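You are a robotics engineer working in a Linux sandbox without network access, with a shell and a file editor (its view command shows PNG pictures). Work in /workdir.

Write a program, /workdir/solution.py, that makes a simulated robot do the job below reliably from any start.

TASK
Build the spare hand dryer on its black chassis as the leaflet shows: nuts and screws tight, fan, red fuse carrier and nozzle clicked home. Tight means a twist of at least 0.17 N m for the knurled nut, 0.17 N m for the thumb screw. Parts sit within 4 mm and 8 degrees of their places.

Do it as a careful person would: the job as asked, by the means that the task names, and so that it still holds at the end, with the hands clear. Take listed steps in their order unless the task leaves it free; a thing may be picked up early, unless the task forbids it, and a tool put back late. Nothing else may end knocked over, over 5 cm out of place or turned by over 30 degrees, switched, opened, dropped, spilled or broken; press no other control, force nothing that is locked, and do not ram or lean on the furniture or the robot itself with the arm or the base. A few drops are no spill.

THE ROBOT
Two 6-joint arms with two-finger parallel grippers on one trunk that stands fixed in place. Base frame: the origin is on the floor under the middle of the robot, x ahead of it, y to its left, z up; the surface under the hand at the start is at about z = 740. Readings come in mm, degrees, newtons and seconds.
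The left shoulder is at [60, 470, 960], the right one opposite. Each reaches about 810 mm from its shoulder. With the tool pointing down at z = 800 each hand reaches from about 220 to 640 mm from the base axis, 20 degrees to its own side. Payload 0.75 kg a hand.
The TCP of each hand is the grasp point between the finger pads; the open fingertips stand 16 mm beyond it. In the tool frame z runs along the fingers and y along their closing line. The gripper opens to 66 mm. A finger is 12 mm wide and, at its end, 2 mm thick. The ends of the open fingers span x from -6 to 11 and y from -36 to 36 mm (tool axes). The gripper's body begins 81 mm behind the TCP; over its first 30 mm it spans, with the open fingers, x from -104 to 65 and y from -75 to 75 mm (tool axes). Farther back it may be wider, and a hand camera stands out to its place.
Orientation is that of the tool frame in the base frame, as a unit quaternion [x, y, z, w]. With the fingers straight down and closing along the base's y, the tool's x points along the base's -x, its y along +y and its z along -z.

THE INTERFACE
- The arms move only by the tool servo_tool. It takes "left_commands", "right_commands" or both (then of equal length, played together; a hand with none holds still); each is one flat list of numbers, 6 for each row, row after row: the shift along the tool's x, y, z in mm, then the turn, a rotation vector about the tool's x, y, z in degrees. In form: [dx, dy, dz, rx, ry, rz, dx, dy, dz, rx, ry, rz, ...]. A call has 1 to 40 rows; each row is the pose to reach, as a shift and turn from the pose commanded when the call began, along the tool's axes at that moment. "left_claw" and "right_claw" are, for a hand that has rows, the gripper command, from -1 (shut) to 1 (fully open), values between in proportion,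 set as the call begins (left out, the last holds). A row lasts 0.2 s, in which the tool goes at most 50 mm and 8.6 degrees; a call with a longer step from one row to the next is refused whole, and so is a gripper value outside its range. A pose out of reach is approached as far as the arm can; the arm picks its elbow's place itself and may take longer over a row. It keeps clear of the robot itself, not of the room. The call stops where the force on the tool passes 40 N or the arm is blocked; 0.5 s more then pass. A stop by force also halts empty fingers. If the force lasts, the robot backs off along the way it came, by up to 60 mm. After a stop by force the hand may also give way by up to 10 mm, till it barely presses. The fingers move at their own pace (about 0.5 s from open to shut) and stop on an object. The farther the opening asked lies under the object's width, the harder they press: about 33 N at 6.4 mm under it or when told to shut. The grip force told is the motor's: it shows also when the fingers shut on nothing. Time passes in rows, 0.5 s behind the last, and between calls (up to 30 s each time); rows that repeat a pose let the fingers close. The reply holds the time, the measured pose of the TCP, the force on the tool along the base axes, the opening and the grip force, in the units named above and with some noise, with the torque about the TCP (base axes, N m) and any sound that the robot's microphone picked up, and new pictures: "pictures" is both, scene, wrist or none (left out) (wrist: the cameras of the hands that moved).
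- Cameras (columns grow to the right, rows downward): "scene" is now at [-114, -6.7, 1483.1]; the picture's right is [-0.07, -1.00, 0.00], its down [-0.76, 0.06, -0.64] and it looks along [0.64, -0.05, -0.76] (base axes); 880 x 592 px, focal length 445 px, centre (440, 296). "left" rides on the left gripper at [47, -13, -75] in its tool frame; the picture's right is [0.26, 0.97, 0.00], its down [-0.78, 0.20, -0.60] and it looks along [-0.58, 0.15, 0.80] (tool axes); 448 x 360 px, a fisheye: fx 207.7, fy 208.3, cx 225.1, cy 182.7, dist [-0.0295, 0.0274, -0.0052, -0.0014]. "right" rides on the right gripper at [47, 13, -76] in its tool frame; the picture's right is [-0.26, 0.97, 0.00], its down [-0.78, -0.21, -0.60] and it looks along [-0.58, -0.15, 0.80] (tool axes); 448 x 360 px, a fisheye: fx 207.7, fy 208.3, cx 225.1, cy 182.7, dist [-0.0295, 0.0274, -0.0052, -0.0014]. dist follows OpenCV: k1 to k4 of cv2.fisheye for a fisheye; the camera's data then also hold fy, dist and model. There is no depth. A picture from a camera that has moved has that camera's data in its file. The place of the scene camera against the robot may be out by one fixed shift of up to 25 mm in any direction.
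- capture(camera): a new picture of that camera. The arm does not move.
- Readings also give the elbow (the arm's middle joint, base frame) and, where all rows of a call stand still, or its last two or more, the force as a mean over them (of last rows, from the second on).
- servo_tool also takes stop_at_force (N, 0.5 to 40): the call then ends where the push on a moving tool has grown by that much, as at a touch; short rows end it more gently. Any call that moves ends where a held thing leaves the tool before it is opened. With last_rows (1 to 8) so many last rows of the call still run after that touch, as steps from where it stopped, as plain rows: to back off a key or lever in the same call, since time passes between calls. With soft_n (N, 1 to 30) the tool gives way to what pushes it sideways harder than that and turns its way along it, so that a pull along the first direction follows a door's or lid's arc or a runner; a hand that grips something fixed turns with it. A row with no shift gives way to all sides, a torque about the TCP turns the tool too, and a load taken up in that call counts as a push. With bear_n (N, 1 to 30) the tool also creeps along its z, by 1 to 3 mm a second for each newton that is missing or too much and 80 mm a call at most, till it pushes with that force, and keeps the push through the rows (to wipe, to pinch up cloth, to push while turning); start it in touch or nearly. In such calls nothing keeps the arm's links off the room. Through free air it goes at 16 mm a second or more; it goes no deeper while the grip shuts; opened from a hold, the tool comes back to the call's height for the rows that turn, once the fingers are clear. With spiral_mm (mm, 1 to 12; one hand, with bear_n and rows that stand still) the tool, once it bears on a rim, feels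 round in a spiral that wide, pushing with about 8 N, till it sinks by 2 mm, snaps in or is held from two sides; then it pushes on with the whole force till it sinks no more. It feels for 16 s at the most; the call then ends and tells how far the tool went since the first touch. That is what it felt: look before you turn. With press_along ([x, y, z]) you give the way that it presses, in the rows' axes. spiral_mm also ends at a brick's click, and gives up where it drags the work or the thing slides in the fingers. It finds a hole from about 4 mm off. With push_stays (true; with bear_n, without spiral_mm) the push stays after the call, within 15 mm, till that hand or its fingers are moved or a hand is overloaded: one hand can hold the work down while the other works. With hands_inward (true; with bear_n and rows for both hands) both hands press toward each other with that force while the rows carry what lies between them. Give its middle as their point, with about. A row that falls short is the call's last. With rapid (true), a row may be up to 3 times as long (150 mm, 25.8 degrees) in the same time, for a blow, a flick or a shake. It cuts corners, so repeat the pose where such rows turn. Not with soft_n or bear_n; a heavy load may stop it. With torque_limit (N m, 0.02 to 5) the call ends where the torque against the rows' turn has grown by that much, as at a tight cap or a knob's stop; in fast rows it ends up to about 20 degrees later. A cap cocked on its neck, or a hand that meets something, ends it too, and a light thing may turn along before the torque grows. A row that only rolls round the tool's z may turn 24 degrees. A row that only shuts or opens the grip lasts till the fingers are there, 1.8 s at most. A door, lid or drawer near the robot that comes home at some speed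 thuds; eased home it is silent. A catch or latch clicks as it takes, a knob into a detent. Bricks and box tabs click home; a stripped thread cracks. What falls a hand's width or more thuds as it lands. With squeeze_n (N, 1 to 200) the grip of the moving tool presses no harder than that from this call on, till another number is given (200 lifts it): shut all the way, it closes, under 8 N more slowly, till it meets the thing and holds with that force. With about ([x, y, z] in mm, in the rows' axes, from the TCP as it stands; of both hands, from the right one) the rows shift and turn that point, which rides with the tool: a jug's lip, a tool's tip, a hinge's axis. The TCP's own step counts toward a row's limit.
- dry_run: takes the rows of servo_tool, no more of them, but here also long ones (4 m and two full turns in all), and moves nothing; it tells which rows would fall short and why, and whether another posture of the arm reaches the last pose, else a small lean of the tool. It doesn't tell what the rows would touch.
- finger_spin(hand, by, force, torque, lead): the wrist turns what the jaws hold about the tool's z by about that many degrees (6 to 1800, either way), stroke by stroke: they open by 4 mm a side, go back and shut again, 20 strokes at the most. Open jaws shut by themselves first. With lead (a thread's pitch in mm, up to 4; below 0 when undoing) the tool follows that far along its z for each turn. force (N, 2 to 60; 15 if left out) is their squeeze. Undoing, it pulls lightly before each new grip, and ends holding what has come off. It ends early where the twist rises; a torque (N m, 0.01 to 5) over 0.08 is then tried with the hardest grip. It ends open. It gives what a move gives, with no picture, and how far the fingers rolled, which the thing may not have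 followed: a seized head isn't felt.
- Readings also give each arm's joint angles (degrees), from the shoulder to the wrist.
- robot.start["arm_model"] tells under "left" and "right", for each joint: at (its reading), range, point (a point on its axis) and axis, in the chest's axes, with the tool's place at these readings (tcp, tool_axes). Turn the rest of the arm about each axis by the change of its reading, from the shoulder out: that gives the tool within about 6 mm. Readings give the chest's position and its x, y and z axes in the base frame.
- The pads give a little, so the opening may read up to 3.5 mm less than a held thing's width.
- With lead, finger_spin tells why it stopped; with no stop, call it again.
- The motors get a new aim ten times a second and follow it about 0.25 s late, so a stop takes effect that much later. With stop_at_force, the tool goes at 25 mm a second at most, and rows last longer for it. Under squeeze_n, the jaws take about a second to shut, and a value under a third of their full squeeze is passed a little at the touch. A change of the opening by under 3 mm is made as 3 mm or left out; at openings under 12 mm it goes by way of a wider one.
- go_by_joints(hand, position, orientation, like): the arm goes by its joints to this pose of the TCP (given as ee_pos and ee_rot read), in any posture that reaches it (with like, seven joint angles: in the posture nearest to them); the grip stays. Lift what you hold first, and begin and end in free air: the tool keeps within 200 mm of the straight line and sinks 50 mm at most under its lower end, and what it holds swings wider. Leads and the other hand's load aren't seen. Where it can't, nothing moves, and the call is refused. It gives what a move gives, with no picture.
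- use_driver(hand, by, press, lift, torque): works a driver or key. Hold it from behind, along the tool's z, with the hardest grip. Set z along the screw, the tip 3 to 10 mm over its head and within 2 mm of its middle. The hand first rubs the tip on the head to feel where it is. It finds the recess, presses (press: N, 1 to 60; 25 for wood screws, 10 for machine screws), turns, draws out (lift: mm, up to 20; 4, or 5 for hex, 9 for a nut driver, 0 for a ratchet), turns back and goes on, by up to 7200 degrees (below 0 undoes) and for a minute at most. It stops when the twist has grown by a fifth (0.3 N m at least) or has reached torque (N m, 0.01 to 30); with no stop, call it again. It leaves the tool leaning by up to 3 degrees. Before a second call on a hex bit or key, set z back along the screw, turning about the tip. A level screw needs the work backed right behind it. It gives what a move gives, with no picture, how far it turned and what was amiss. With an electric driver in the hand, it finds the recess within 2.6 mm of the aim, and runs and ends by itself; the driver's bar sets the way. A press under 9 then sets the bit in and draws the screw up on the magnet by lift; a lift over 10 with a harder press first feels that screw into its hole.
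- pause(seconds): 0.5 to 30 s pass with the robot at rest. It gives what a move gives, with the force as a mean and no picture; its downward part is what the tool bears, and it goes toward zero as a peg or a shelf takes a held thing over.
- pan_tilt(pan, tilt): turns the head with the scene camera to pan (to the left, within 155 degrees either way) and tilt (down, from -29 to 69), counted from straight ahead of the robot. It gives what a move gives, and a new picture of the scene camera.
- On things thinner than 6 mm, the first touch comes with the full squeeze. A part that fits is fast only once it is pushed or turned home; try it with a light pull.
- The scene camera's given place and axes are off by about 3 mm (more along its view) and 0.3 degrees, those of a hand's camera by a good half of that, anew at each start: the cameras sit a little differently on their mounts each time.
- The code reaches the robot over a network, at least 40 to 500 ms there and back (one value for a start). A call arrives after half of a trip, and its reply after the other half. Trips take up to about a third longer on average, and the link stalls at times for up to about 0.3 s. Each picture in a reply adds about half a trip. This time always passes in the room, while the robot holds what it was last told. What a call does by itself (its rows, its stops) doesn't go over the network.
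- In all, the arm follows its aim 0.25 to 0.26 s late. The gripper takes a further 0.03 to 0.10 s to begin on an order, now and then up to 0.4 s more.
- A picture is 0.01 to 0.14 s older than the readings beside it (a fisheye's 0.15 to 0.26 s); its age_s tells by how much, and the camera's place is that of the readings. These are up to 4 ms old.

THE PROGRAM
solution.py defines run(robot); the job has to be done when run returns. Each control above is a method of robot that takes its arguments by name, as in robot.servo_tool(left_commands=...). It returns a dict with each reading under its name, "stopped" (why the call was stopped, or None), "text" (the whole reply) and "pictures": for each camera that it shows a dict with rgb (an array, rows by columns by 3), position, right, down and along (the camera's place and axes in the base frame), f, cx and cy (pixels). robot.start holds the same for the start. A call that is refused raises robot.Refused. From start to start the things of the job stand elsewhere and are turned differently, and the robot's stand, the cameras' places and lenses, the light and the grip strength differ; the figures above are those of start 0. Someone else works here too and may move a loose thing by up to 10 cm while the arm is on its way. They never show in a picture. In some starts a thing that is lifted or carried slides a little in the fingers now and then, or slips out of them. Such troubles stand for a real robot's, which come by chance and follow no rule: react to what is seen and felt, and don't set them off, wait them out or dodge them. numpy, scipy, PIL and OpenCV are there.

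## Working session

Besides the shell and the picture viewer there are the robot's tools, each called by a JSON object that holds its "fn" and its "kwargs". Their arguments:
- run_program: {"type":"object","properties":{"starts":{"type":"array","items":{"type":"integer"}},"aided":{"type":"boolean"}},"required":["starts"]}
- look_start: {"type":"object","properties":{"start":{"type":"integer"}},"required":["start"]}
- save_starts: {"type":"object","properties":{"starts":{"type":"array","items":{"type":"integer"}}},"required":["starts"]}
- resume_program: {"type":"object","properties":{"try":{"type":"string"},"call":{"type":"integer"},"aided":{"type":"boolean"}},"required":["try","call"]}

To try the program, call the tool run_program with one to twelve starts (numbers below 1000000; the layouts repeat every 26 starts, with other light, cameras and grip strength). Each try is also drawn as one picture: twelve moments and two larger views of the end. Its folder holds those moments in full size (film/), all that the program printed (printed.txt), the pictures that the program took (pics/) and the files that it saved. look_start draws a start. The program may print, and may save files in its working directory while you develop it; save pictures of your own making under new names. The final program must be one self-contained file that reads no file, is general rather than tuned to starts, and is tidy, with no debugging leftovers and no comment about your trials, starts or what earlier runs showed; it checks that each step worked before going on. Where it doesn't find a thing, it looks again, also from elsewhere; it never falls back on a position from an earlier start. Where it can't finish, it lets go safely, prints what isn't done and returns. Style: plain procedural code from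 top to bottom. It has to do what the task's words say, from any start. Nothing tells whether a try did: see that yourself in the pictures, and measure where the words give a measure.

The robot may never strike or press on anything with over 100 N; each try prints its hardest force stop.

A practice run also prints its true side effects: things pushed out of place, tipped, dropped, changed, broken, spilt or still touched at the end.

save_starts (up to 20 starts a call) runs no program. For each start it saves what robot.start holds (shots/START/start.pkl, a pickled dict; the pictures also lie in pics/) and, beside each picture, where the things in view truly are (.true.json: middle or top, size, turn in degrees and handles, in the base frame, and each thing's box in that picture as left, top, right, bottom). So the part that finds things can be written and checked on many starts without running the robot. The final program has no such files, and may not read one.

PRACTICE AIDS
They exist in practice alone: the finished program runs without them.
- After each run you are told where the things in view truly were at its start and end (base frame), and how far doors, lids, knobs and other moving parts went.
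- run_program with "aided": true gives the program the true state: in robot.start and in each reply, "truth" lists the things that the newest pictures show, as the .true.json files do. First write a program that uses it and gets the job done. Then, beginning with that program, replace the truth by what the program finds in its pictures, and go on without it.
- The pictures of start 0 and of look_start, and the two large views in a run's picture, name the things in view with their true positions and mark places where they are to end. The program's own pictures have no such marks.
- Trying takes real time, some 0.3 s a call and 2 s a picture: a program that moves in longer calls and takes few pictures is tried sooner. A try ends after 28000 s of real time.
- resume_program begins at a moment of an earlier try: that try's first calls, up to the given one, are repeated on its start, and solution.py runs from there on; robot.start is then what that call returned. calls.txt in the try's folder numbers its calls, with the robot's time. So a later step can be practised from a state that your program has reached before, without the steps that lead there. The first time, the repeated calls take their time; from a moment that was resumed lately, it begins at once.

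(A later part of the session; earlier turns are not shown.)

```bash
cd /workdir; wc -l src/*.py dev/harness.py dev/y2.py; cat dev/y2.py; cat dev/harness.py
```

```text
    79 src/10_geometry.py
   106 src/20_shapes.py
    87 src/30_models.py
   218 src/40_vision.py
   201 src/50_arms.py
    67 src/55_kinds.py
   126 src/60_room.py
   176 src/70_looking.py
   211 src/75_finding.py
   109 src/80_planning.py
   205 src/85_handling.py
    93 src/86_room.py
   151 src/87_fastening.py
   134 src/90_steps.py
    86 dev/harness.py
     6 dev/y2.py
  2055 total
START=int(os.getcwd().split('start')[-1]); MODE=START//26%4; LIMIT[0]=1.6*3600; ATTEMPTS=4
if MODE==1:
    for s in STEPS:
        if s['fasten'] is tighten: s['fasten']=None
if MODE==2: STEPS[:]=STEPS[:5]
if MODE==3: STEPS[:]=STEPS[11:]

# ---- development harness
import pickle, time, traceback, sys, os, resource
np.set_printoptions(precision=2, suppress=True, linewidth=170)
T0 = time.time(); LIMIT = [3.2 * 3600]; COUNT = [0]; TRUTH = [None]
class Abort(BaseException): pass
def put(name, thing):
    with open(name + '.stream', 'ab') as f: pickle.dump(thing, f)
def stream(path):
    with open(path, 'rb') as f:
        while True:
            try: yield pickle.load(f)
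            except EOFError: return
_print = print
def print(*a, **k):
    with open('debug.txt', 'a') as f: _print('%4d' % COUNT[0], *a, file=f)
def tell(*a): _print(*a); print(*a)
def snapshot():
    ps = [dict(p, kind=p['kind']['name'], flaws={i: f for i, f in enumerate(p['flaws'] - p['kind']['flaws']) if f}) for p in PARTS]
    arms = {n: dict(a, held=None if a['held'] is None else [p is a['held'] for p in PARTS].index(True), sightings=[]) for n, a in ARMS.items()}
    return dict(parts=ps, arms=arms, state={k: v for k, v in STATE.items() if k not in ('robot', 'reading', 'scene')}, n=COUNT[0])
_call = call
def call(control, **kw):
    t = time.time()
    put('snaps', snapshot())
    if t - T0 > LIMIT[0]: raise Abort()
    r = _call(control, **kw); COUNT[0] += 1
    put('log', (control, kw, {k: v for k, v in r.items() if k not in ('pictures',)}, time.time() - t, COUNT[0]))
    if r.get('truth'): TRUTH[0] = r['truth']
    if r.get('stopped'): print('STOPPED', r['stopped'])
    if r.get('heard'): print('HEARD', r['heard'])
    for k in r:
        if 'out of reach' in k: print('SHORT', r[k])
    return r
def keep(view, **extra):
    put('views', dict({k: v for k, v in view.items() if k not in ('tone', 'grain', 'hues', 'rgb', 'clear')}, rgb=view['rgb'].astype('u1'),
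        clear=np.packbits(view['clear'] > .5), call=COUNT[0], truth=TRUTH[0], parts=[(p['kind']['name'], p['pose']) for p in PARTS], **extra))
def checkpoint(name):
    print('@', name, 'clock %.0f' % STATE['reading']['clock'], 'real %.0f' % (time.time() - T0), 'cpu %.0f' % time.process_time(),
          'rss', resource.getrusage(resource.RUSAGE_SELF).ru_maxrss // 1024)
def restore(robot, name, n):
    path = '/workdir/runs/%s/snaps' % name
    c = pickle.load(open(path + '.pkl', 'rb'))[n] if os.path.exists(path + '.pkl') else [s for s in stream(path + '.stream') if s['n'] == n][-1]
    PARTS[:] = [dict(p, kind=KINDS[p['kind']], flaws=KINDS[p['kind']]['flaws'].copy()) for p in c['parts']]
    ARMS.update({k: dict(dict(exact=True, taken=None), **dict(a, held=None if a['held'] is None else PARTS[a['held']])) for k, a in c['arms'].items()})
    STATE.update(c['state'], robot=robot, reading=robot.start); COUNT[0] = n
def compare():
    ts = TRUTH[0] or []; board = [t for t in ts if 'board' in t['name'] and 'sensor' not in t['name']]
    if not board: return
    o = np.array([board[0]['centre'][0] + 35, board[0]['centre'][1], 749.0]) - PARTS[0]['pose'][:3, 3]; bad = []
    for p in PARTS[1:]:
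        c = [t for t in ts if t['name'].endswith(p['kind']['name'])]
        if c and p['pose'] is not None:
            m = middle_of(p['kind'], p['pose']); t = min(c, key=lambda t: norm(t['centre'] - o - m)); d = t['centre'] - o - m
            if norm(d) > 3.5: bad.append('%s%s %s tilt %s' % (p['kind']['name'], '*' * p['home'], d.round(), t['tilt']))
    if bad: print('TRUTH', '; '.join(bad))
_snap, _scene_view, _watch, _take_stock, _persist, _run = snap, scene_view, watch, take_stock, persist, run
def snap(arm):
    v = _snap(arm); f = sys._getframe(1)
    keep(v, tag=(f.f_back if f.f_code.co_name == 'look' else f).f_code.co_name, held=arm['held'] and arm['held']['kind']['name'], hold=arm.get('hold')); return v
def scene_view():
    v = _scene_view(); keep(v, tag='scene'); STATE['truth'] = TRUTH[0]
    if STATE['scene'] is None and len(PARTS) > 1 and PARTS[1]['pose'] is not None: STATE['scene'] = v['tone']
    return v
def watch(*a):
    _watch(*a); TRUTH[0] = STATE.pop('truth', None); compare()
def take_stock():
    checkpoint('calibrated'); _take_stock(); checkpoint('stock')
def persist(task, *a):
    if task is not install: return _persist(task, *a)
    step = a[0]
    try: _persist(task, step)
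    except Exception as e:
        print('FAILED', step['name'], e)
        if not isinstance(e, Trouble): print(traceback.format_exc())
        try:
            free_hands()
        except Exception: print(traceback.format_exc())
        if step['name'] in ('cover', 'motor', 'motor mount'): raise Abort()
    checkpoint(step['name'])
def guarded(f, *a):
    try: f(*a)
    except Abort: print('ABORTED')
    except Exception: print(traceback.format_exc())
    put('snaps', snapshot()); checkpoint('end'); _print('real %.0f' % (time.time() - T0))
def run(robot): guarded(_run, robot)
```

```bash
cd /workdir; cat src/85_handling.py src/86_room.py
```

```text
# ---------------------------------------------------------------- seeing things again, close to the hand

def best_fit(form, seeds, views, spread, expected):
    """The best of the fits from several seeds, and how well it suits the views."""
    found = []
    for seed in seeds:
        pose, _, matched, length = fit(form, seed, views, spread, (6, 4, 3, 2, 2), expected)
        score = suits(form, pose, views)[0][0] + matched - 0.4 * length
        found.append((score, score / (length + 60), pose))
    return max(found, key=lambda entry: entry[0])[:0:-1]


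def seen_again(view, part, pose, reach=6):
    """Where a view shows a part that should be at about this pose, and how well. Only large things
    tell their height in a single view."""
    form, view = part['kind']['form'], dict(view, blockers=blockers(part))
    spread = np.diag(np.square([reach / 2, reach / 2, 0.15, 0.3, 0.3, reach / 2]))
    if part['kind']['radius'] > 100:
        spread += spread_seen(view, pose)
    turned = [nudge(pose, np.r_[0, 0, 0, 0, 0, angle]) for angle in np.arange(-(reach // 6), reach // 6 + 1) * 2]
    return best_fit(form, [pose] + slide(form, turned, [view], reach, reach / 8)[:1], [view], spread, pose)


def move_work(part, seen):
    """Slides the chassis, with all that is on it, so that this part of it is where it was seen."""
    motion = nudge(part['pose'], gap(part['pose'], seen) * (1, 1, 0, 0, 0, 1)) @ inv(part['pose'])
    for other in PARTS:
        if other['home']:
            other['pose'] = motion @ other['pose']


def sight(view, base):
    """Where the view shows this part of the work."""
    for reach in (6, 20):
        seen, _ = seen_again(view, base, base['pose'], reach)
        matched, length = fit(base['kind']['form'], seen, [dict(view, blockers=blockers(base))], JITTER, [2])[2:]
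        print('   sight', base['kind']['name'], gap(base['pose'], seen), round(matched / length, 2), round(length))
        if matched > 0.35 * length:
            move_work(base, seen)
            return seen
    raise Trouble('the %s does not show' % base['kind']['name'])


def feel_load(arm, view, looseness):
    """Mends the hold by where the view shows the part between the fingers; by much only if it has clearly slid."""
    form, tool = arm['held']['kind']['form'], view['tool']
    pads, pose = tool @ shift(*PAD), tool @ arm['hold']
    carry = lever(pads[:3, 3] - pose[:3, 3]) @ np.kron(np.eye(2), tool[:3, :3])
    firm, loose = [carry @ np.diag(np.square(spread)) @ carry.T
                   for spread in (looseness * np.array([1, 0.3, 0.5, 1, 3, 1.5]), [5, 0.4, 4, 2, 12, 2])]
    slips = products(shift(*grid([-5, 0, 5], [0], [-4, 0, 4]).T), turn('y', [-14, 0, 14]))
    seen, quality = best_fit(form, [pose], [view], firm, pose)
    slid, slid_quality = best_fit(form, pads @ slips @ inv(pads) @ pose, [view], loose, pose)
    print('   hold', untwist(inv(pads) @ seen @ inv(pose) @ pads), round(quality, 2), opening_of(arm), untwist(inv(pads) @ slid @ inv(pose) @ pads).round(1), round(slid_quality, 2))
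    if slid_quality > max(1.25 * quality + 0.2, 0.3):
        seen = slid
    arm['hold'], arm['held']['pose'] = inv(tool) @ seen, seen


# ---------------------------------------------------------------- taking and putting down

def opening_of(arm):
    return float(reading(arm, 'opening'))


def load_pose(arm):
    return tool_pose(arm) @ arm['hold']


def has_hold(arm, width):
    return -6 < opening_of(arm) - width < 4


def check_grip(arm):
    if not has_hold(arm, arm['width']):
        raise Trouble('the %s is not in the fingers' % arm['held']['kind']['name'])


def way_out(tool, distance):
    """The shift upward, square to the closing line, by which the fingers leave or meet a part."""
    return shift(*distance * unit((0, 0, 1) - tool[2, 1] * tool[:3, 1]))


def pick(arm, part, grip, pose):
    """Takes the part, which should be at this pose, with this grip; another time, a different one is preferred."""
    kind = part['kind']
    part['flaws'][grip] += 10
    grip, width = kind['grips'][grip], kind['widths'][grip]
    tool = pose @ grip
    above = max(28, apply(pose, kind['form']['corners'])[:, 2].max() - apply(tool, PAD)[0, 2] + 16)
    use(arm)
    travel(arm, solve(arm, way_out(tool, above) @ tool), opening=opening_for(width))
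    seen, quality = seen_again(snap(arm), part, pose)
    print('   seen', gap(pose, seen), round(quality, 2))
    if quality < 0.3:
        raise Trouble('the %s is not where it was' % kind['name'])
    tool = seen @ grip
    settle(arm, way_out(tool, above - 8) @ tool, 2.0)
    move(arm, way_out(tool, 2) @ tool, 10)
    settle(arm, tool, 1.2)
    print('   at', gap(tool @ shift(*PAD), tool_pose(arm) @ shift(*PAD)))
    stay(arm, opening=0)
    hold = inv(tool_pose(arm)) @ seen
    arm.update(held=part, width=width, taken=tool, hold=shift(y=-apply(hold @ grip, PAD)[0, 1]) @ hold)
    check_grip(arm)
    move(arm, way_out(tool, 20) @ tool, 10)
    check_grip(arm)
    feel_load(arm, snap(arm), 1)


def let_go(arm):
    """Opens the fingers and takes them up off the part."""
    part, pose = arm['held'], load_pose(arm)
    move(arm, tool_pose(arm), free=False)
    part['pose'], arm['held'] = pose, None
    stay(arm, opening=opening_for(arm['width']))
    move(arm, shift(z=25) @ tool_pose(arm), 10)


def free_hands():
    """After trouble: puts what a hand holds back where it took it, or lets go of it if it has reached its seat."""
    for arm in ARMS.values():
        part = arm['held']
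        if part is not None and has_hold(arm, arm['width']):
            if arm['taken'] is not None:
                travel(arm, solve(arm, shift(z=12) @ arm['taken']))
                move(arm, shift(z=1) @ arm['taken'], 5, free=False)
            let_go(arm)
        elif part is not None:
            x, y, _ = middle_of(part['kind'], load_pose(arm))
            part['pose'], arm['held'] = shift(x, y), None
        elif opening_of(arm) > 5 and reading(arm, 'grip_force') > 2:
            stay(arm, opening=opening_of(arm) + 10)


def carry_over(arm, goal, height):
    """Carries the load to so far above a goal, and looks at it there."""
    tool = shift(z=height) @ goal @ inv(arm['hold'])
    if leeway(solve(arm, tool)) < -4.5:
        raise Trouble('the arm does not reach with the %s held so' % arm['held']['kind']['name'])
    travel(arm, solve(arm, tool))
    check_grip(arm)
    view = snap(arm)
    feel_load(arm, view, 0.4)
    return view


def lower(arm, goal, overdrive=2.0):
    """Lowers the load to a goal on which it is to rest. Returns how far above it that ends."""
    for height in (3, -overdrive):
        if gap(goal, load_pose(arm))[2] > height + 2:
            move(arm, shift(z=height) @ goal @ inv(arm['hold']), 5, free=False)
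    print('   lowered', gap(goal, load_pose(arm)), reading(arm, 'wrist_force'))
    return gap(goal, load_pose(arm))[2]


def set_down(arm, goal):
    carry_over(arm, goal, 12)
    settle(arm, shift(z=5) @ goal @ inv(arm['hold']), 2.0)
    lower(arm, goal, 1.5)
    part = arm['held']
    let_go(arm)
    part['pose'] = nudge(goal, gap(goal, part['pose']) * (1, 1, 0, 0, 0, 1))


def outward(arm, point):
    return unit((point + STATE['origin'][:3, 3] - arm['shoulder']) * (1, 1, 0))


def take_thread(arm):
    """Gives a screw a little turn, and tries by a light pull whether its thread has caught."""
    tool, axis = tool_pose(arm), load_pose(arm)[:3, 3]
    tools = products(shift(*axis), turn('z', [-6, -12, -18]), shift(*-axis), tool)
    arm['taken'], taken = None, arm['taken']
    glide(arm, [(solve(arm, shift(z=-3) @ tools), 6)], free=False)
    low = load_pose(arm)[2, 3]
    move(arm, shift(z=4.5) @ tools[-1], 4, free=False)
    print('   thread', round(low - axis[2], 1), round(load_pose(arm)[2, 3] - low, 1), reading(arm, 'wrist_force')[2])
    if load_pose(arm)[2, 3] - low < 2 and reading(arm, 'wrist_force')[2] < -5:
        arm['held']['home'] = True
    else:
        arm['taken'] = taken
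    return arm['held']['home']


def land(arm, goal, mouth, offsets):
    """Lands the load lightly on the mouth of its seat, so far above the goal, once for each offset
    from the middle, till it sinks in."""
    out = outward(arm, goal[:3, 3])
    aim = np.r_[-1.2 * out, 0, 0, 0]
    for x, y in offsets:
        tool = nudge(goal, aim + (x, y, 0, 0, 0, 0)) @ inv(arm['hold'])
        below = max(mouth + 2 - gap(goal, load_pose(arm))[2], 0)
        up = solve(arm, np.array([shift(z=below) @ tool_pose(arm), shift(z=mouth + 5) @ tool]))
        down = solve(arm, shift(z=np.linspace(mouth + 5, mouth - 6, 4)) @ tool)
        glide(arm, [(up, 6), (down, 4)], free=False)
        check_grip(arm)
        miss = gap(goal, load_pose(arm))
        print('   land', miss - (0, 0, mouth, 0, 0, 0), reading(arm, 'wrist_force')[2])
        if miss[2] < mouth - 2 and (arm['held']['kind']['form'] is not SCREW or take_thread(arm)):
            return True
        aim += 0.4 * (np.r_[0.7 * out + (x, y, 0), 0, 0, 0] - miss) * (1, 1, 0, 0, 0, 1)
    return False


# ---------------------------------------------------------------- making room for the hands

SHOVES = [0, 20, -20, 30, -30, 40, -40]


def slide_work(distance):
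    chassis = named('chassis')[0]
    move_work(chassis, chassis['pose'] @ shift(y=distance))


def best_shove(distance):
    """The cost, the arm, and the tool's first and last pose for sliding the chassis so far to its left,
    with both open fingertips on its side."""
    pose, side = named('chassis')[0]['pose'], np.sign(distance)
    tools = products(shift(np.array([0, -15, 15]), -99 * side, 7), turn('z', [90, -90]), turn('y', np.arange(145, 216, 5)), shift(*-PAD))
    before = [tool_costs(arm, pose @ tools, WIDEST, (relief(3), relief(9))) for arm in ARMS.values()]
    slide_work(distance)
    after = [tool_costs(arm, pose @ shift(y=distance) @ tools, WIDEST, (relief(3), relief(9))) for arm in ARMS.values()]
    slide_work(-distance)
    costs = np.maximum(before, after) + abs(apply(tools, PAD)[:, 0, 0])
    for part in PARTS:
        if not part['home'] and part['pose'] is not None:
            points = apply(inv(pose @ shift(y=distance)) @ part['pose'], part['kind']['points'])
            costs += NEVER * (abs(points[:, :2]) < (104, 91)).all(1).any()
    arm, tool = np.unravel_index(costs.argmin(), costs.shape)
    return costs.min(), list(ARMS.values())[arm], pose @ tools[tool], pose @ shift(y=distance + 5 * side) @ tools[tool]


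def shove(distance):
    cost, arm, first, last = best_shove(distance)
    if cost >= NEVER:
        raise Trouble('no hand can slide the chassis')
    use(arm)
    travel(arm, solve(arm, shift(z=20) @ first), opening=WIDEST)
    settle(arm, shift(z=12) @ first, 2.0)
    move(arm, first, 6)
    move(arm, last, 4, free=False)
    slide_work(distance)
    move(arm, nudge(last, 8 * unit(gap(last, first))), 6, free=False)
    for _ in range(2):
        sight(look(apply(work()['pose'], (0, 0, DECK))[0], 250, lift=25), work())


def put_aside(part, shunned):
    cost, arm, grip, start, end, _ = plan(part, shunned=shunned)
    print('  aside', part['kind']['name'], round(cost))
    if cost >= NEVER:
        raise Trouble('the %s cannot be put aside' % part['kind']['name'])
    pick(arm, part, grip, start)
    set_down(arm, end)


def in_the_way(others, is_blocked):
    """Those of the other parts that must go for a block to end; None if that is of no help."""
    poses, culprits = [other['pose'] for other in others], []
    for other in others:
        other['pose'] = None
    hopeless = is_blocked()
    for other, pose in zip(others, poses):
        other['pose'] = pose
        if not hopeless and is_blocked():
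            other['pose'] = None
            culprits.append(other)
    for other, pose in zip(others, poses):
        other['pose'] = pose
    return None if hopeless else culprits


def make_room(part, seat, is_blocked):
    """Puts aside what keeps the hands from a part or its seat, and slides the chassis if need be. Returns whether it could."""
    places = [part['pose'][:3, 3], seat[:3, 3]]
    others = [other for other in PARTS if not other['home'] and other is not part and len(other['flaws'])
              and min(norm(other['pose'][:3, 3] - place) for place in places) < 220 + other['kind']['radius']]
    for distance in SHOVES:
        def stays_blocked():
            if distance and best_shove(distance)[0] >= NEVER:
                return True
            slide_work(distance)
            blocked = is_blocked()
            slide_work(-distance)
            return blocked

        culprits = in_the_way(others, stays_blocked) if abs(named('chassis')[0]['pose'][1, 3] + distance) < 43 or not distance else None
        if culprits is not None:
            print('  room', distance, [other['kind']['name'] for other in culprits])
            for other in culprits:
                put_aside(other, places)
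            if distance:
                shove(distance)
            return True
    return False
```

```bash
cd /workdir; cat src/87_fastening.py src/90_steps.py src/80_planning.py
```

```text
# ---------------------------------------------------------------- clicking parts home

STIFFNESS = np.array([48, 275, 240, 30, 180, 15])   # of the joints, N m a radian
TIP_CORNERS = np.array([(-1.0, 0, 15), (8.9, 0, 15)])


def best_pressing(point):
    """The arm and the tool pose that set a corner of the shut fingertips on a point, and that corner."""
    maps, best = (relief(3), relief(9)), (NEVER, None, None, None)
    tools = products(ROUND, turn('y', np.arange(135, 226, 5)))
    corners = TIP_CORNERS[apply(tools, TIP_CORNERS)[..., 2].argmin(1)]
    tools = shift(*point) @ tools @ shift(*-corners.T)
    for arm in ARMS.values():
        costs = tool_costs(arm, shift(z=6) @ tools, 0, maps) + 0.5 * abs(solve(arm, tools)[:, 3])
        if costs.min() < best[0]:
            best = costs.min(), arm, tools[costs.argmin()], corners[costs.argmin()]
    if best[1] is None:
        raise Trouble('no hand can press there')
    return best[1:]


def lean_for(arm, point):
    """How far each joint's command must lead for a point of the tool to press straight down with a newton."""
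    heights = apply(tool_pose(arm, joints(arm) + np.r_[np.zeros((1, 6)), 0.01 * np.eye(6)]), point)[:, 0, 2]
    return np.degrees(np.degrees(heights[0] - heights[1:]) / 10 / STIFFNESS)


def click(part, step):
    """Presses on the middle of a part, ever harder, till it clicks, and then once more."""
    arm, tool, corner = best_pressing(apply(part['pose'], (0, 0, step['top']))[0])
    use(arm)
    travel(arm, solve(arm, shift(z=22) @ tool), opening=40)
    seen, quality = seen_again(snap(arm), part, part['pose'])
    if quality < 0.3:
        raise Trouble('the %s is not where it was' % step['name'])
    tool = shift(*gap(part['pose'], seen)[:2]) @ tool
    stay(arm, opening=0)
    settle(arm, shift(z=6) @ tool, 1.5)
    move(arm, shift(z=-3) @ tool, 4, free=False)
    command, lean = arm['command'], lean_for(arm, corner)
    for force in range(5, 35, 5):
        clicked = STATE['clicked']
        send(arm, command + np.linspace(force - 4, force, 4)[:, None] * lean)
        miss = gap(tool @ shift(*corner), tool_pose(arm) @ shift(*corner))
        print('   press', force, miss[:3], reading(arm, 'wrist_force'))
        if clicked or norm(miss[:2]) > 6 or miss[2] < -step['rest'] - 5:
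            break
    send(arm, np.linspace(arm['command'], command, 7)[1:])
    move(arm, shift(z=25) @ tool_pose(arm), 10)
    if not STATE['clicked']:
        raise Trouble('the %s has not clicked' % step['name'])
    part['pose'] = seat_of(step)


# ---------------------------------------------------------------- tightening nuts and screws

STEP = 5
SPINS = turn('z', -np.arange(0, 720, STEP))
SHORT_STROKE = 8
PITCH = 1.0
FIRM_TWIST = 0.19


def best_stroke(part, step):
    """The best clockwise sweep round an upright part: the arm, its first grip in the part's frame, and the spins."""
    maps, best = (relief(3, part), relief(7, part)), (-NEVER / 2, None, None, SPINS[:0])
    height, width = apply(part['kind']['grips'][0], PAD)[0, 2], part['kind']['widths'][0]
    for arm in ARMS.values():
        for pitch in range(-50, 51, 5):
            grips = SPINS @ shift(z=height) @ turn('y', 180 + pitch) @ shift(*-PAD)
            tools = shift(*seat_of(step)[:3, 3]) @ grips
            costs = tool_costs(arm, tools, width + 10, maps)
            costs[1:] += NEVER * (abs(np.diff(solve(arm, tools), axis=0)).max(1) > 3 * STEP)
            for count in range(5, 38):
                worth = 80 * np.log(count) - np.lib.stride_tricks.sliding_window_view(costs, count).max(1)
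                if worth.max() > best[0]:
                    best = worth.max(), arm, grips[worth.argmax()], SPINS[:count]
    return best[1:]


def twist_felt(arm):
    """The anticlockwise torque on the hand about the upright through its pads, the joints' friction included."""
    return (reading(arm, 'ft_torque') - np.cross(tool_pose(arm)[:3, :3] @ PAD / 1000, reading(arm, 'wrist_force')))[2]


def stroke(arm, tools, friction, careful):
    """Grips and turns through the tool poses, in legs, till the twist rises or the fingers wander. Returns
    how many of the poses were passed, the twist, and how far the pads are from their path."""
    ends = range(4, len(tools) + 3, 5) if careful else range(19, len(tools) + 16, 18)
    for first, end in zip([1, *ends], [*ends[:-1], len(tools)]):
        glide(arm, [(solve(arm, shift(z=-1) @ tools[first:end]), 20)], free=False, wait=2 * (first == 1), opening=0)
        torque = twist_felt(arm) - friction
        wander = gap(tools[end - 1] @ shift(*PAD), tool_pose(arm) @ shift(*PAD))[:3] * (1, 1, 0)
        if torque > 0.7 * FIRM_TWIST or norm(wander) > 3.5:
            break
    print('   stroke', end, round(torque, 2), round(friction, 2), wander[:2].round(1), opening_of(arm))
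    return end, torque, wander


def on_thread(arm, part, step):
    """Looks from where the hand is at a nut or screw on its thread, and mends its pose."""
    view, base = snap(arm), named(step['base'])[0]
    seen_base = sight(view, base)
    expected = seen_base @ inv(base['pose']) @ part['pose']
    seen, _, matched, length = fit(part['kind']['form'], expected, [view], [0.7, 0.7, 2, 0.3, 0.3, 1])
    print('   proud', gap(seat_of(step), part['pose'])[:3], gap(expected, seen)[:3], round(matched / length, 2))
    if matched < 0.2 * length:
        raise Trouble('the %s does not show on its thread' % step['name'])
    part['pose'] = shift(*(part['pose'][:3, 3] + 0.5 * gap(expected, seen)[:3]))


def tighten(part, step):
    """Turns a nut or screw down, stroke by stroke, till two fresh grips in a row meet a firm twist. The joints' own
    friction is felt on the way back, and the strokes' pivot is moved to where the pads wander least."""
    if len(best_stroke(part, step)[2]) < SHORT_STROKE:
        make_room(part, seat_of(step), lambda: len(best_stroke(part, step)[2]) < SHORT_STROKE)
    (arm, grip, spins), width = best_stroke(part, step), part['kind']['widths'][0]
    if arm is None:
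        raise Trouble('no hand can turn the %s' % step['name'])
    print('   turning', arm['name'], len(spins), angle_between(grip[:3, 2], (0, 0, -1)).round())
    part['pose'] = shift(*part['pose'][:3, 3])
    use(arm)
    travel(arm, solve(arm, shift(z=20) @ part['pose'] @ grip), opening=width + 10)
    to_go, turns, look_at, firm = gap(seat_of(step), part['pose'])[2], 0, 0, 0
    frictions, torque, pivot = [0.2], 0, np.zeros(3)
    while firm < 2:
        if turns >= look_at:
            on_thread(arm, part, step)
            look_at = turns + 0.35
        proud = gap(seat_of(step), part['pose'])[2]
        if turns * PITCH > to_go - max(proud, 0) + 4:
            part['home'] = proud < step['rest'] - 1
            raise Trouble('the %s does not go down its thread' % step['name'])
        tools = part['pose'] @ shift(*pivot) @ spins @ shift(*-pivot) @ grip
        settle(arm, tools[0], 1.8)
        careful = abs(torque) > 0.6 * FIRM_TWIST or min(proud, to_go - turns * PITCH) < 1.2
        passed, torque, wander = stroke(arm, tools, np.percentile(frictions[-12:], 65), careful)
        if not has_hold(arm, width):
            raise Trouble('the fingers missed the %s' % step['name'])
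        firm = (firm + 1 if passed <= 6 else 0.5) if torque > FIRM_TWIST else 0
        glide(arm, [(solve(arm, tools[passed - 1::-1]), 20)], wait=6 if firm else 2, opening=width + 10)
        frictions.append(-twist_felt(arm))
        chord = (EYE - spins[passed - 1])[:3, :3]
        pivot = np.clip(pivot + 0.6 * wander @ chord / (chord[0] @ chord[0] + 0.3), -6, 6)
        turns += STEP * (passed - 1) / 360
        part['pose'] = shift(z=-STEP * (passed - 1) / 360 * PITCH) @ part['pose']
    move(arm, shift(z=25) @ tool_pose(arm), 10)
    if proud > 2:
        raise Trouble('the %s is firm before it is down' % step['name'])


# ---------------------------------------------------------------- the leaflet's steps

def make_step(name, base, seat, mouth, rest=0.0, fasten=None, top=None):
    """The seat is the part's pose in its base's frame. Coming down, the part meets the mouth of the seat so far
    above that, and stays at rest till it is fastened. A click takes a press on its top."""
    return dict(name=name, base=base, seat=seat, mouth=mouth, rest=rest, fasten=fasten, top=top)


STEPS = [*[make_step('motor mount', 'chassis', shift(*stud, 16), 26) for stud in STUDS],
         make_step('motor', 'chassis', shift(46, 0, 28) @ turn('z', 90), 14),
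         *[make_step('knurled nut', 'chassis', shift(*stud, 31.2), 10.3, 6.3, tighten) for stud in STUDS],
         make_step('fan wheel', 'chassis', shift(46, 0, 64), 13.5, 1.5, click, 15.7),
         make_step('air filter', 'chassis', shift(-28.2, -66, 4), 12),
         make_step('heater cassette', 'chassis', shift(-32.2, 0, 4) @ turn('z', 90), 12),
         make_step('fuse carrier', 'chassis', shift(-68.2, 60, 5) @ turn('z', 90), 11, 7, click, 27.8),
         make_step('capacitor', 'chassis', shift(-14.2, 62, 4), 12),
         make_step('sensor board', 'chassis', shift(-76.2, 0, 4) @ turn('z', 90), 12),
         make_step('cover', 'chassis', shift(z=3), 13),
         *[make_step('thumb screw', 'cover', shift(*post, 82.7), 9, 5.6, tighten) for post in POSTS],
         make_step('nozzle', 'cover', shift(-36, 0, 92) @ turn('z', 90), 15, 5.5, click, 26)]
ATTEMPTS = 8
# Where to land a part, from the seat's middle: there first, then in widening rings.
LANDINGS = [[(0, 0)] * 4] + [radius * ROUND[first::4, :2, 0] for radius, first in [(0.8, 0), (0.8, 2), (1.7, 1), (2.5, 3)]]


def seat_of(step):
    return named(step['base'])[0]['pose'] @ step['seat']


def fetch(part, step):
    """Takes the part in a grip that suits its seat, over stages if need be. Returns the arm and
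    the look-alike of the seat to bring it to."""
    for _ in range(6):
        cost, arm, grip, start, end, is_seat = plan(part, seat_of(step))
        if cost < NEVER:
            print('  plan', round(cost), arm['name'], is_seat, angle_between((end @ part['kind']['grips'][grip])[:3, 2], (0, 0, -1)).round())
            pick(arm, part, grip, start)
            if is_seat:
                return arm, inv(seat_of(step)) @ end
            set_down(arm, end)
        elif not make_room(part, seat_of(step), lambda: plan(part, seat_of(step))[0] >= NEVER):
            break
    raise Trouble('no hand can bring the %s to its place' % step['name'])


def insert(part, step):
    """Brings a part to its seat and leaves it there."""
    arm, alike = fetch(part, step)
    base, STATE['clicked'] = named(step['base'])[0], False
    for offsets in LANDINGS:
        view = carry_over(arm, seat_of(step) @ alike, step['mouth'] + 10)
        goal = (base['pose'] if step['name'] == 'cover' else sight(view, base)) @ step['seat'] @ alike
        settle(arm, shift(z=step['mouth'] + 8) @ goal @ inv(arm['hold']), 2.0)
        if land(arm, goal, step['mouth'], offsets):
            arm['taken'] = None
            if not part['home']:
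                lower(arm, shift(z=step['rest']) @ goal)
            let_go(arm)
            return
    raise Trouble('the %s does not go into its place' % step['name'])


def check_seat(part, step):
    """Looks from several sides whether the part sits in its seat, or rests over it."""
    kind, base, views = part['kind'], named(step['base'])[0], []
    for count in range(4):
        view = look(middle_of(kind, seat_of(step)), 125 + 1.3 * kind['radius'], views, 0.15, 12 + kind['radius'] / 8, part)
        if step['name'] != 'cover':
            seen = sight(view, base)
            view['pose'] = base['pose'] @ inv(seen) @ view['pose']
        views.append(dict(view, blockers=blockers(part)))
        if count:
            seeds = shift(z=np.linspace(0, step['mouth'], 5)) @ seat_of(step)
            pose, quality = best_fit(kind['form'], seeds, views, [2, 2, 6, 4, 4, 4], None)
            proud = gap(seat_of(step), pose)[2]
            off, angle = misfit(kind, pose, shift(z=np.clip(proud, 0, step['rest'])) @ seat_of(step))
            print('   seat', gap(seat_of(step), pose), round(quality, 2), round(off, 1), round(angle, 1))
            if quality > 0.3 and off < 3 and angle < 6:
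                part.update(pose=pose, home=True)
                return
    if quality > SURE:
        part['pose'] = pose
    raise Trouble('the %s does not sit in its place' % step['name'])


def persist(task, *arguments):
    """Does a task, and after any trouble tries again with the hands free and aside."""
    for attempt in range(ATTEMPTS):
        try:
            if attempt:
                free_hands()
                use(None)
            return task(*arguments)
        except Trouble as trouble:
            print('Trouble: %s.' % trouble)
    raise Trouble('it does not work')


def install(step):
    """Carries out a step from how things stand."""
    watch(step['part'])
    if step['part'] is None:
        step['part'] = min((part for part in named(step['name']) if not part['home']), key=lambda part: plan(part, seat_of(step))[0])
    part = step['part']
    if not part['home']:
        insert(part, step)
    if not part['home']:
        check_seat(part, step)
    if step['fasten']:
        step['fasten'](part, step)


def run(robot):
    steps = [dict(step, part=None) for step in STEPS]
    try:
        wake(robot)
        persist(find_chassis)
        for arm in ARMS.values():
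            persist(calibrate, arm)
        persist(take_stock)
        while steps:
            persist(install, steps[0])
            print('Done: %s.' % steps.pop(0)['name'])
    except Trouble:
        print('Giving up. Not done: %s.' % ', '.join(step['name'] for step in steps))
    for _ in range(3):
        try:
            free_hands()
            use(None)
            return
        except Trouble as trouble:
            print('Trouble: %s.' % trouble)


# ---------------------------------------------------------------- choosing how to take a part

NEVER = 1e4
TRANSFER = 100
OPEN_BY = 14
TOUCH = -0.5


def opening_for(width):
    return min(width + OPEN_BY, WIDEST)


def tool_costs(arm, tools, opening, maps, slant=3):
    """What it costs the arm to be at each tool pose, in tilt and in lack of room. The maps are
    reliefs with a narrow and with a wide margin; slant is how far the closing line may be from level."""
    tilt = angle_between(tools[:, :3, 2], (0, 0, -1))
    costs = np.full(len(tools), NEVER)
    good = np.nonzero((tilt < 68) & (abs(tools[:, 2, 1]) < np.sin(np.radians(slant))))[0]
    good = good[headroom(maps[0], tools[good], hand_points(opening)[::15]) > TOUCH]
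    room = np.minimum(leeway(solve(arm, tools[good])), leeway(solve(arm, shift(z=30) @ tools[good])) + 2)
    good, room = good[room > 1], room[room > 1]
    tight, wide = [headroom(heights, tools[good], hand_points(opening)) for heights in maps]
    costs[good] = (0.3 * tilt[good] + 0.8 * np.maximum(tilt[good] - 45, 0) + 3 * np.maximum(12 - room, 0)
                   + 60 * abs(tools[good, 2, 1]) + 8 * np.maximum(2.5 - tight, 0) + 25 * (wide < 0) + NEVER * (tight < TOUCH))
    return costs


def grasps(arm, kind, pose, maps, slant=3, seated=False):
    """For each grip on a part at this pose: the cost of the arm's best way to hold it so, and the
    look-alike of the pose that goes with it. In its seat a screw needs room to be turned a little."""
    alikes = pose @ kind['alike']
    tools = alikes[:, None] @ kind['grips']
    costs = np.empty(tools.shape[:2])
    for width in set(kind['widths']):
        chosen = tools[:, kind['widths'] == width]
        found = tool_costs(arm, chosen.reshape(-1, 4, 4), opening_for(width), maps, slant)
        costs[:, kind['widths'] == width] = found.reshape(chosen.shape[:2])
    if seated:
        tilt = angle_between(tools[..., :3, 2], (0, 0, -1))
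        costs += 0.3 * tilt + 5 * np.maximum(tilt - 32, 0)
    if seated and kind['form'] is SCREW:
        costs = np.maximum(costs, np.roll(costs, 1, axis=0))
    return costs.min(0), alikes[costs.argmin(0)]


def free_spots(part, shunned, count=7):
    """Places on the board, well apart, with room to set the part down: those far from the shunned
    points, or if there are none, those that both arms reach."""
    room = cv2.distanceTransform((abs(relief(0, part)) < 1).astype(np.uint8), cv2.DIST_L2, 5)
    spots = grid(np.arange(-190, 121, 10), np.arange(-370, 371, 10), [0])
    spare = height_at(room, spots) - np.clip(36, 0.65 * part['kind']['radius'], part['kind']['radius'])
    if shunned:
        worth = np.min([norm(spots - point, axis=1) for point in shunned], 0).clip(0, 260) - 0.3 * norm(spots - part['pose'][:3, 3], axis=1)
    else:
        worth = -np.max([norm((spots + STATE['origin'][:3, 3] - arm['shoulder'])[:, :2], axis=1) for arm in ARMS.values()], 0)
    worth, chosen = np.where(spare > 3, worth + 2 * np.minimum(spare, 30), -NEVER), []
    while len(chosen) < count and worth.max() > -NEVER:
        chosen.append(spots[worth.argmax()])
        worth[norm(spots - chosen[-1], axis=1) < 20 + 12 * len(chosen)] = -NEVER
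    return np.reshape(chosen, (-1, 3))


def stages(part, shunned=()):
    """The poses in which the part can be set down, and a cost for how easily it tips or rolls there."""
    kind = part['kind']
    lies = kind['lies'] @ shift(*-kind['middle'])
    corners = apply(lies, kind['form']['corners'])
    lowest = corners[..., 2].min(1)
    feet = np.where(corners[..., 2:] < lowest[:, None, None] + 1, corners[..., :2] @ ROUND[:, :2, 0].T, -1)
    risks = np.minimum(-8 * lowest / np.maximum(feet.max(1).min(1), 0.1), 60)
    spots = free_spots(part, shunned)
    poses = products(shift(*spots.T), shift(z=-lowest) @ lies)
    clear, roomy = [abs(height_at(relief(margin, part), apply(poses, kind['points']))).max(1) < 1 for margin in (6, 16)]
    risks = np.tile(risks, len(spots)) + 20 * ~roomy
    for point in shunned:
        risks += np.maximum(200 - norm(apply(poses, kind['points']) - point, axis=2).min(1), 0)
    return poses[clear], risks[clear]


def ways(part, poses, **options):
    """For each pose and for each arm's every grip: the cost of holding the part so, and the look-alike of the pose."""
    maps = relief(3, part), relief(9, part)
    found = [grasps(arm, part['kind'], pose, maps, **options) for pose in poses for arm in ARMS.values()]
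    costs, alikes = [np.array([entry[k] for entry in found]) for k in (0, 1)]
    size = len(poses), 2 * len(part['flaws'])
    return costs.reshape(size) + np.tile(part['flaws'], 2), alikes.reshape(*size, 4, 4)


def plan(part, seat=None, shunned=()):
    """The first transfer of the cheapest way to the seat, which may lead over stages where the part is set
    down and taken anew; without a seat, away from the shunned points. Returns the whole cost, the arm, the grip,
    the look-alike of the part's pose to take it at, the pose to bring it to, and whether that is the seat."""
    starts, start_poses = ways(part, part['pose'][None], slant=36)
    ends, end_poses = ways(part, [] if seat is None else [seat], seated=True)
    onward = ends
    if seat is None or (starts + ends).min() > 0.8 * TRANSFER and max(starts.min(), ends.min()) < NEVER:
        poses, risks = stages(part, shunned)
        stops, stop_poses = ways(part, poses)
        end_poses = np.vstack([end_poses, stop_poses])
        for _ in range(3):
            remaining = risks + (0 if seat is None else TRANSFER + (stops + onward.min(0)).min(1))
            onward = np.vstack([ends, stops + remaining[:, None]])
    if not len(onward):
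        return (NEVER,) + (None,) * 5
    end, way = np.unravel_index((starts + onward).argmin(), onward.shape)
    side, grip = divmod(way, len(part['flaws']))
    return starts[0, way] + onward[end, way], list(ARMS.values())[side], grip, start_poses[0, way], end_poses[end, way], end < len(ends)
```

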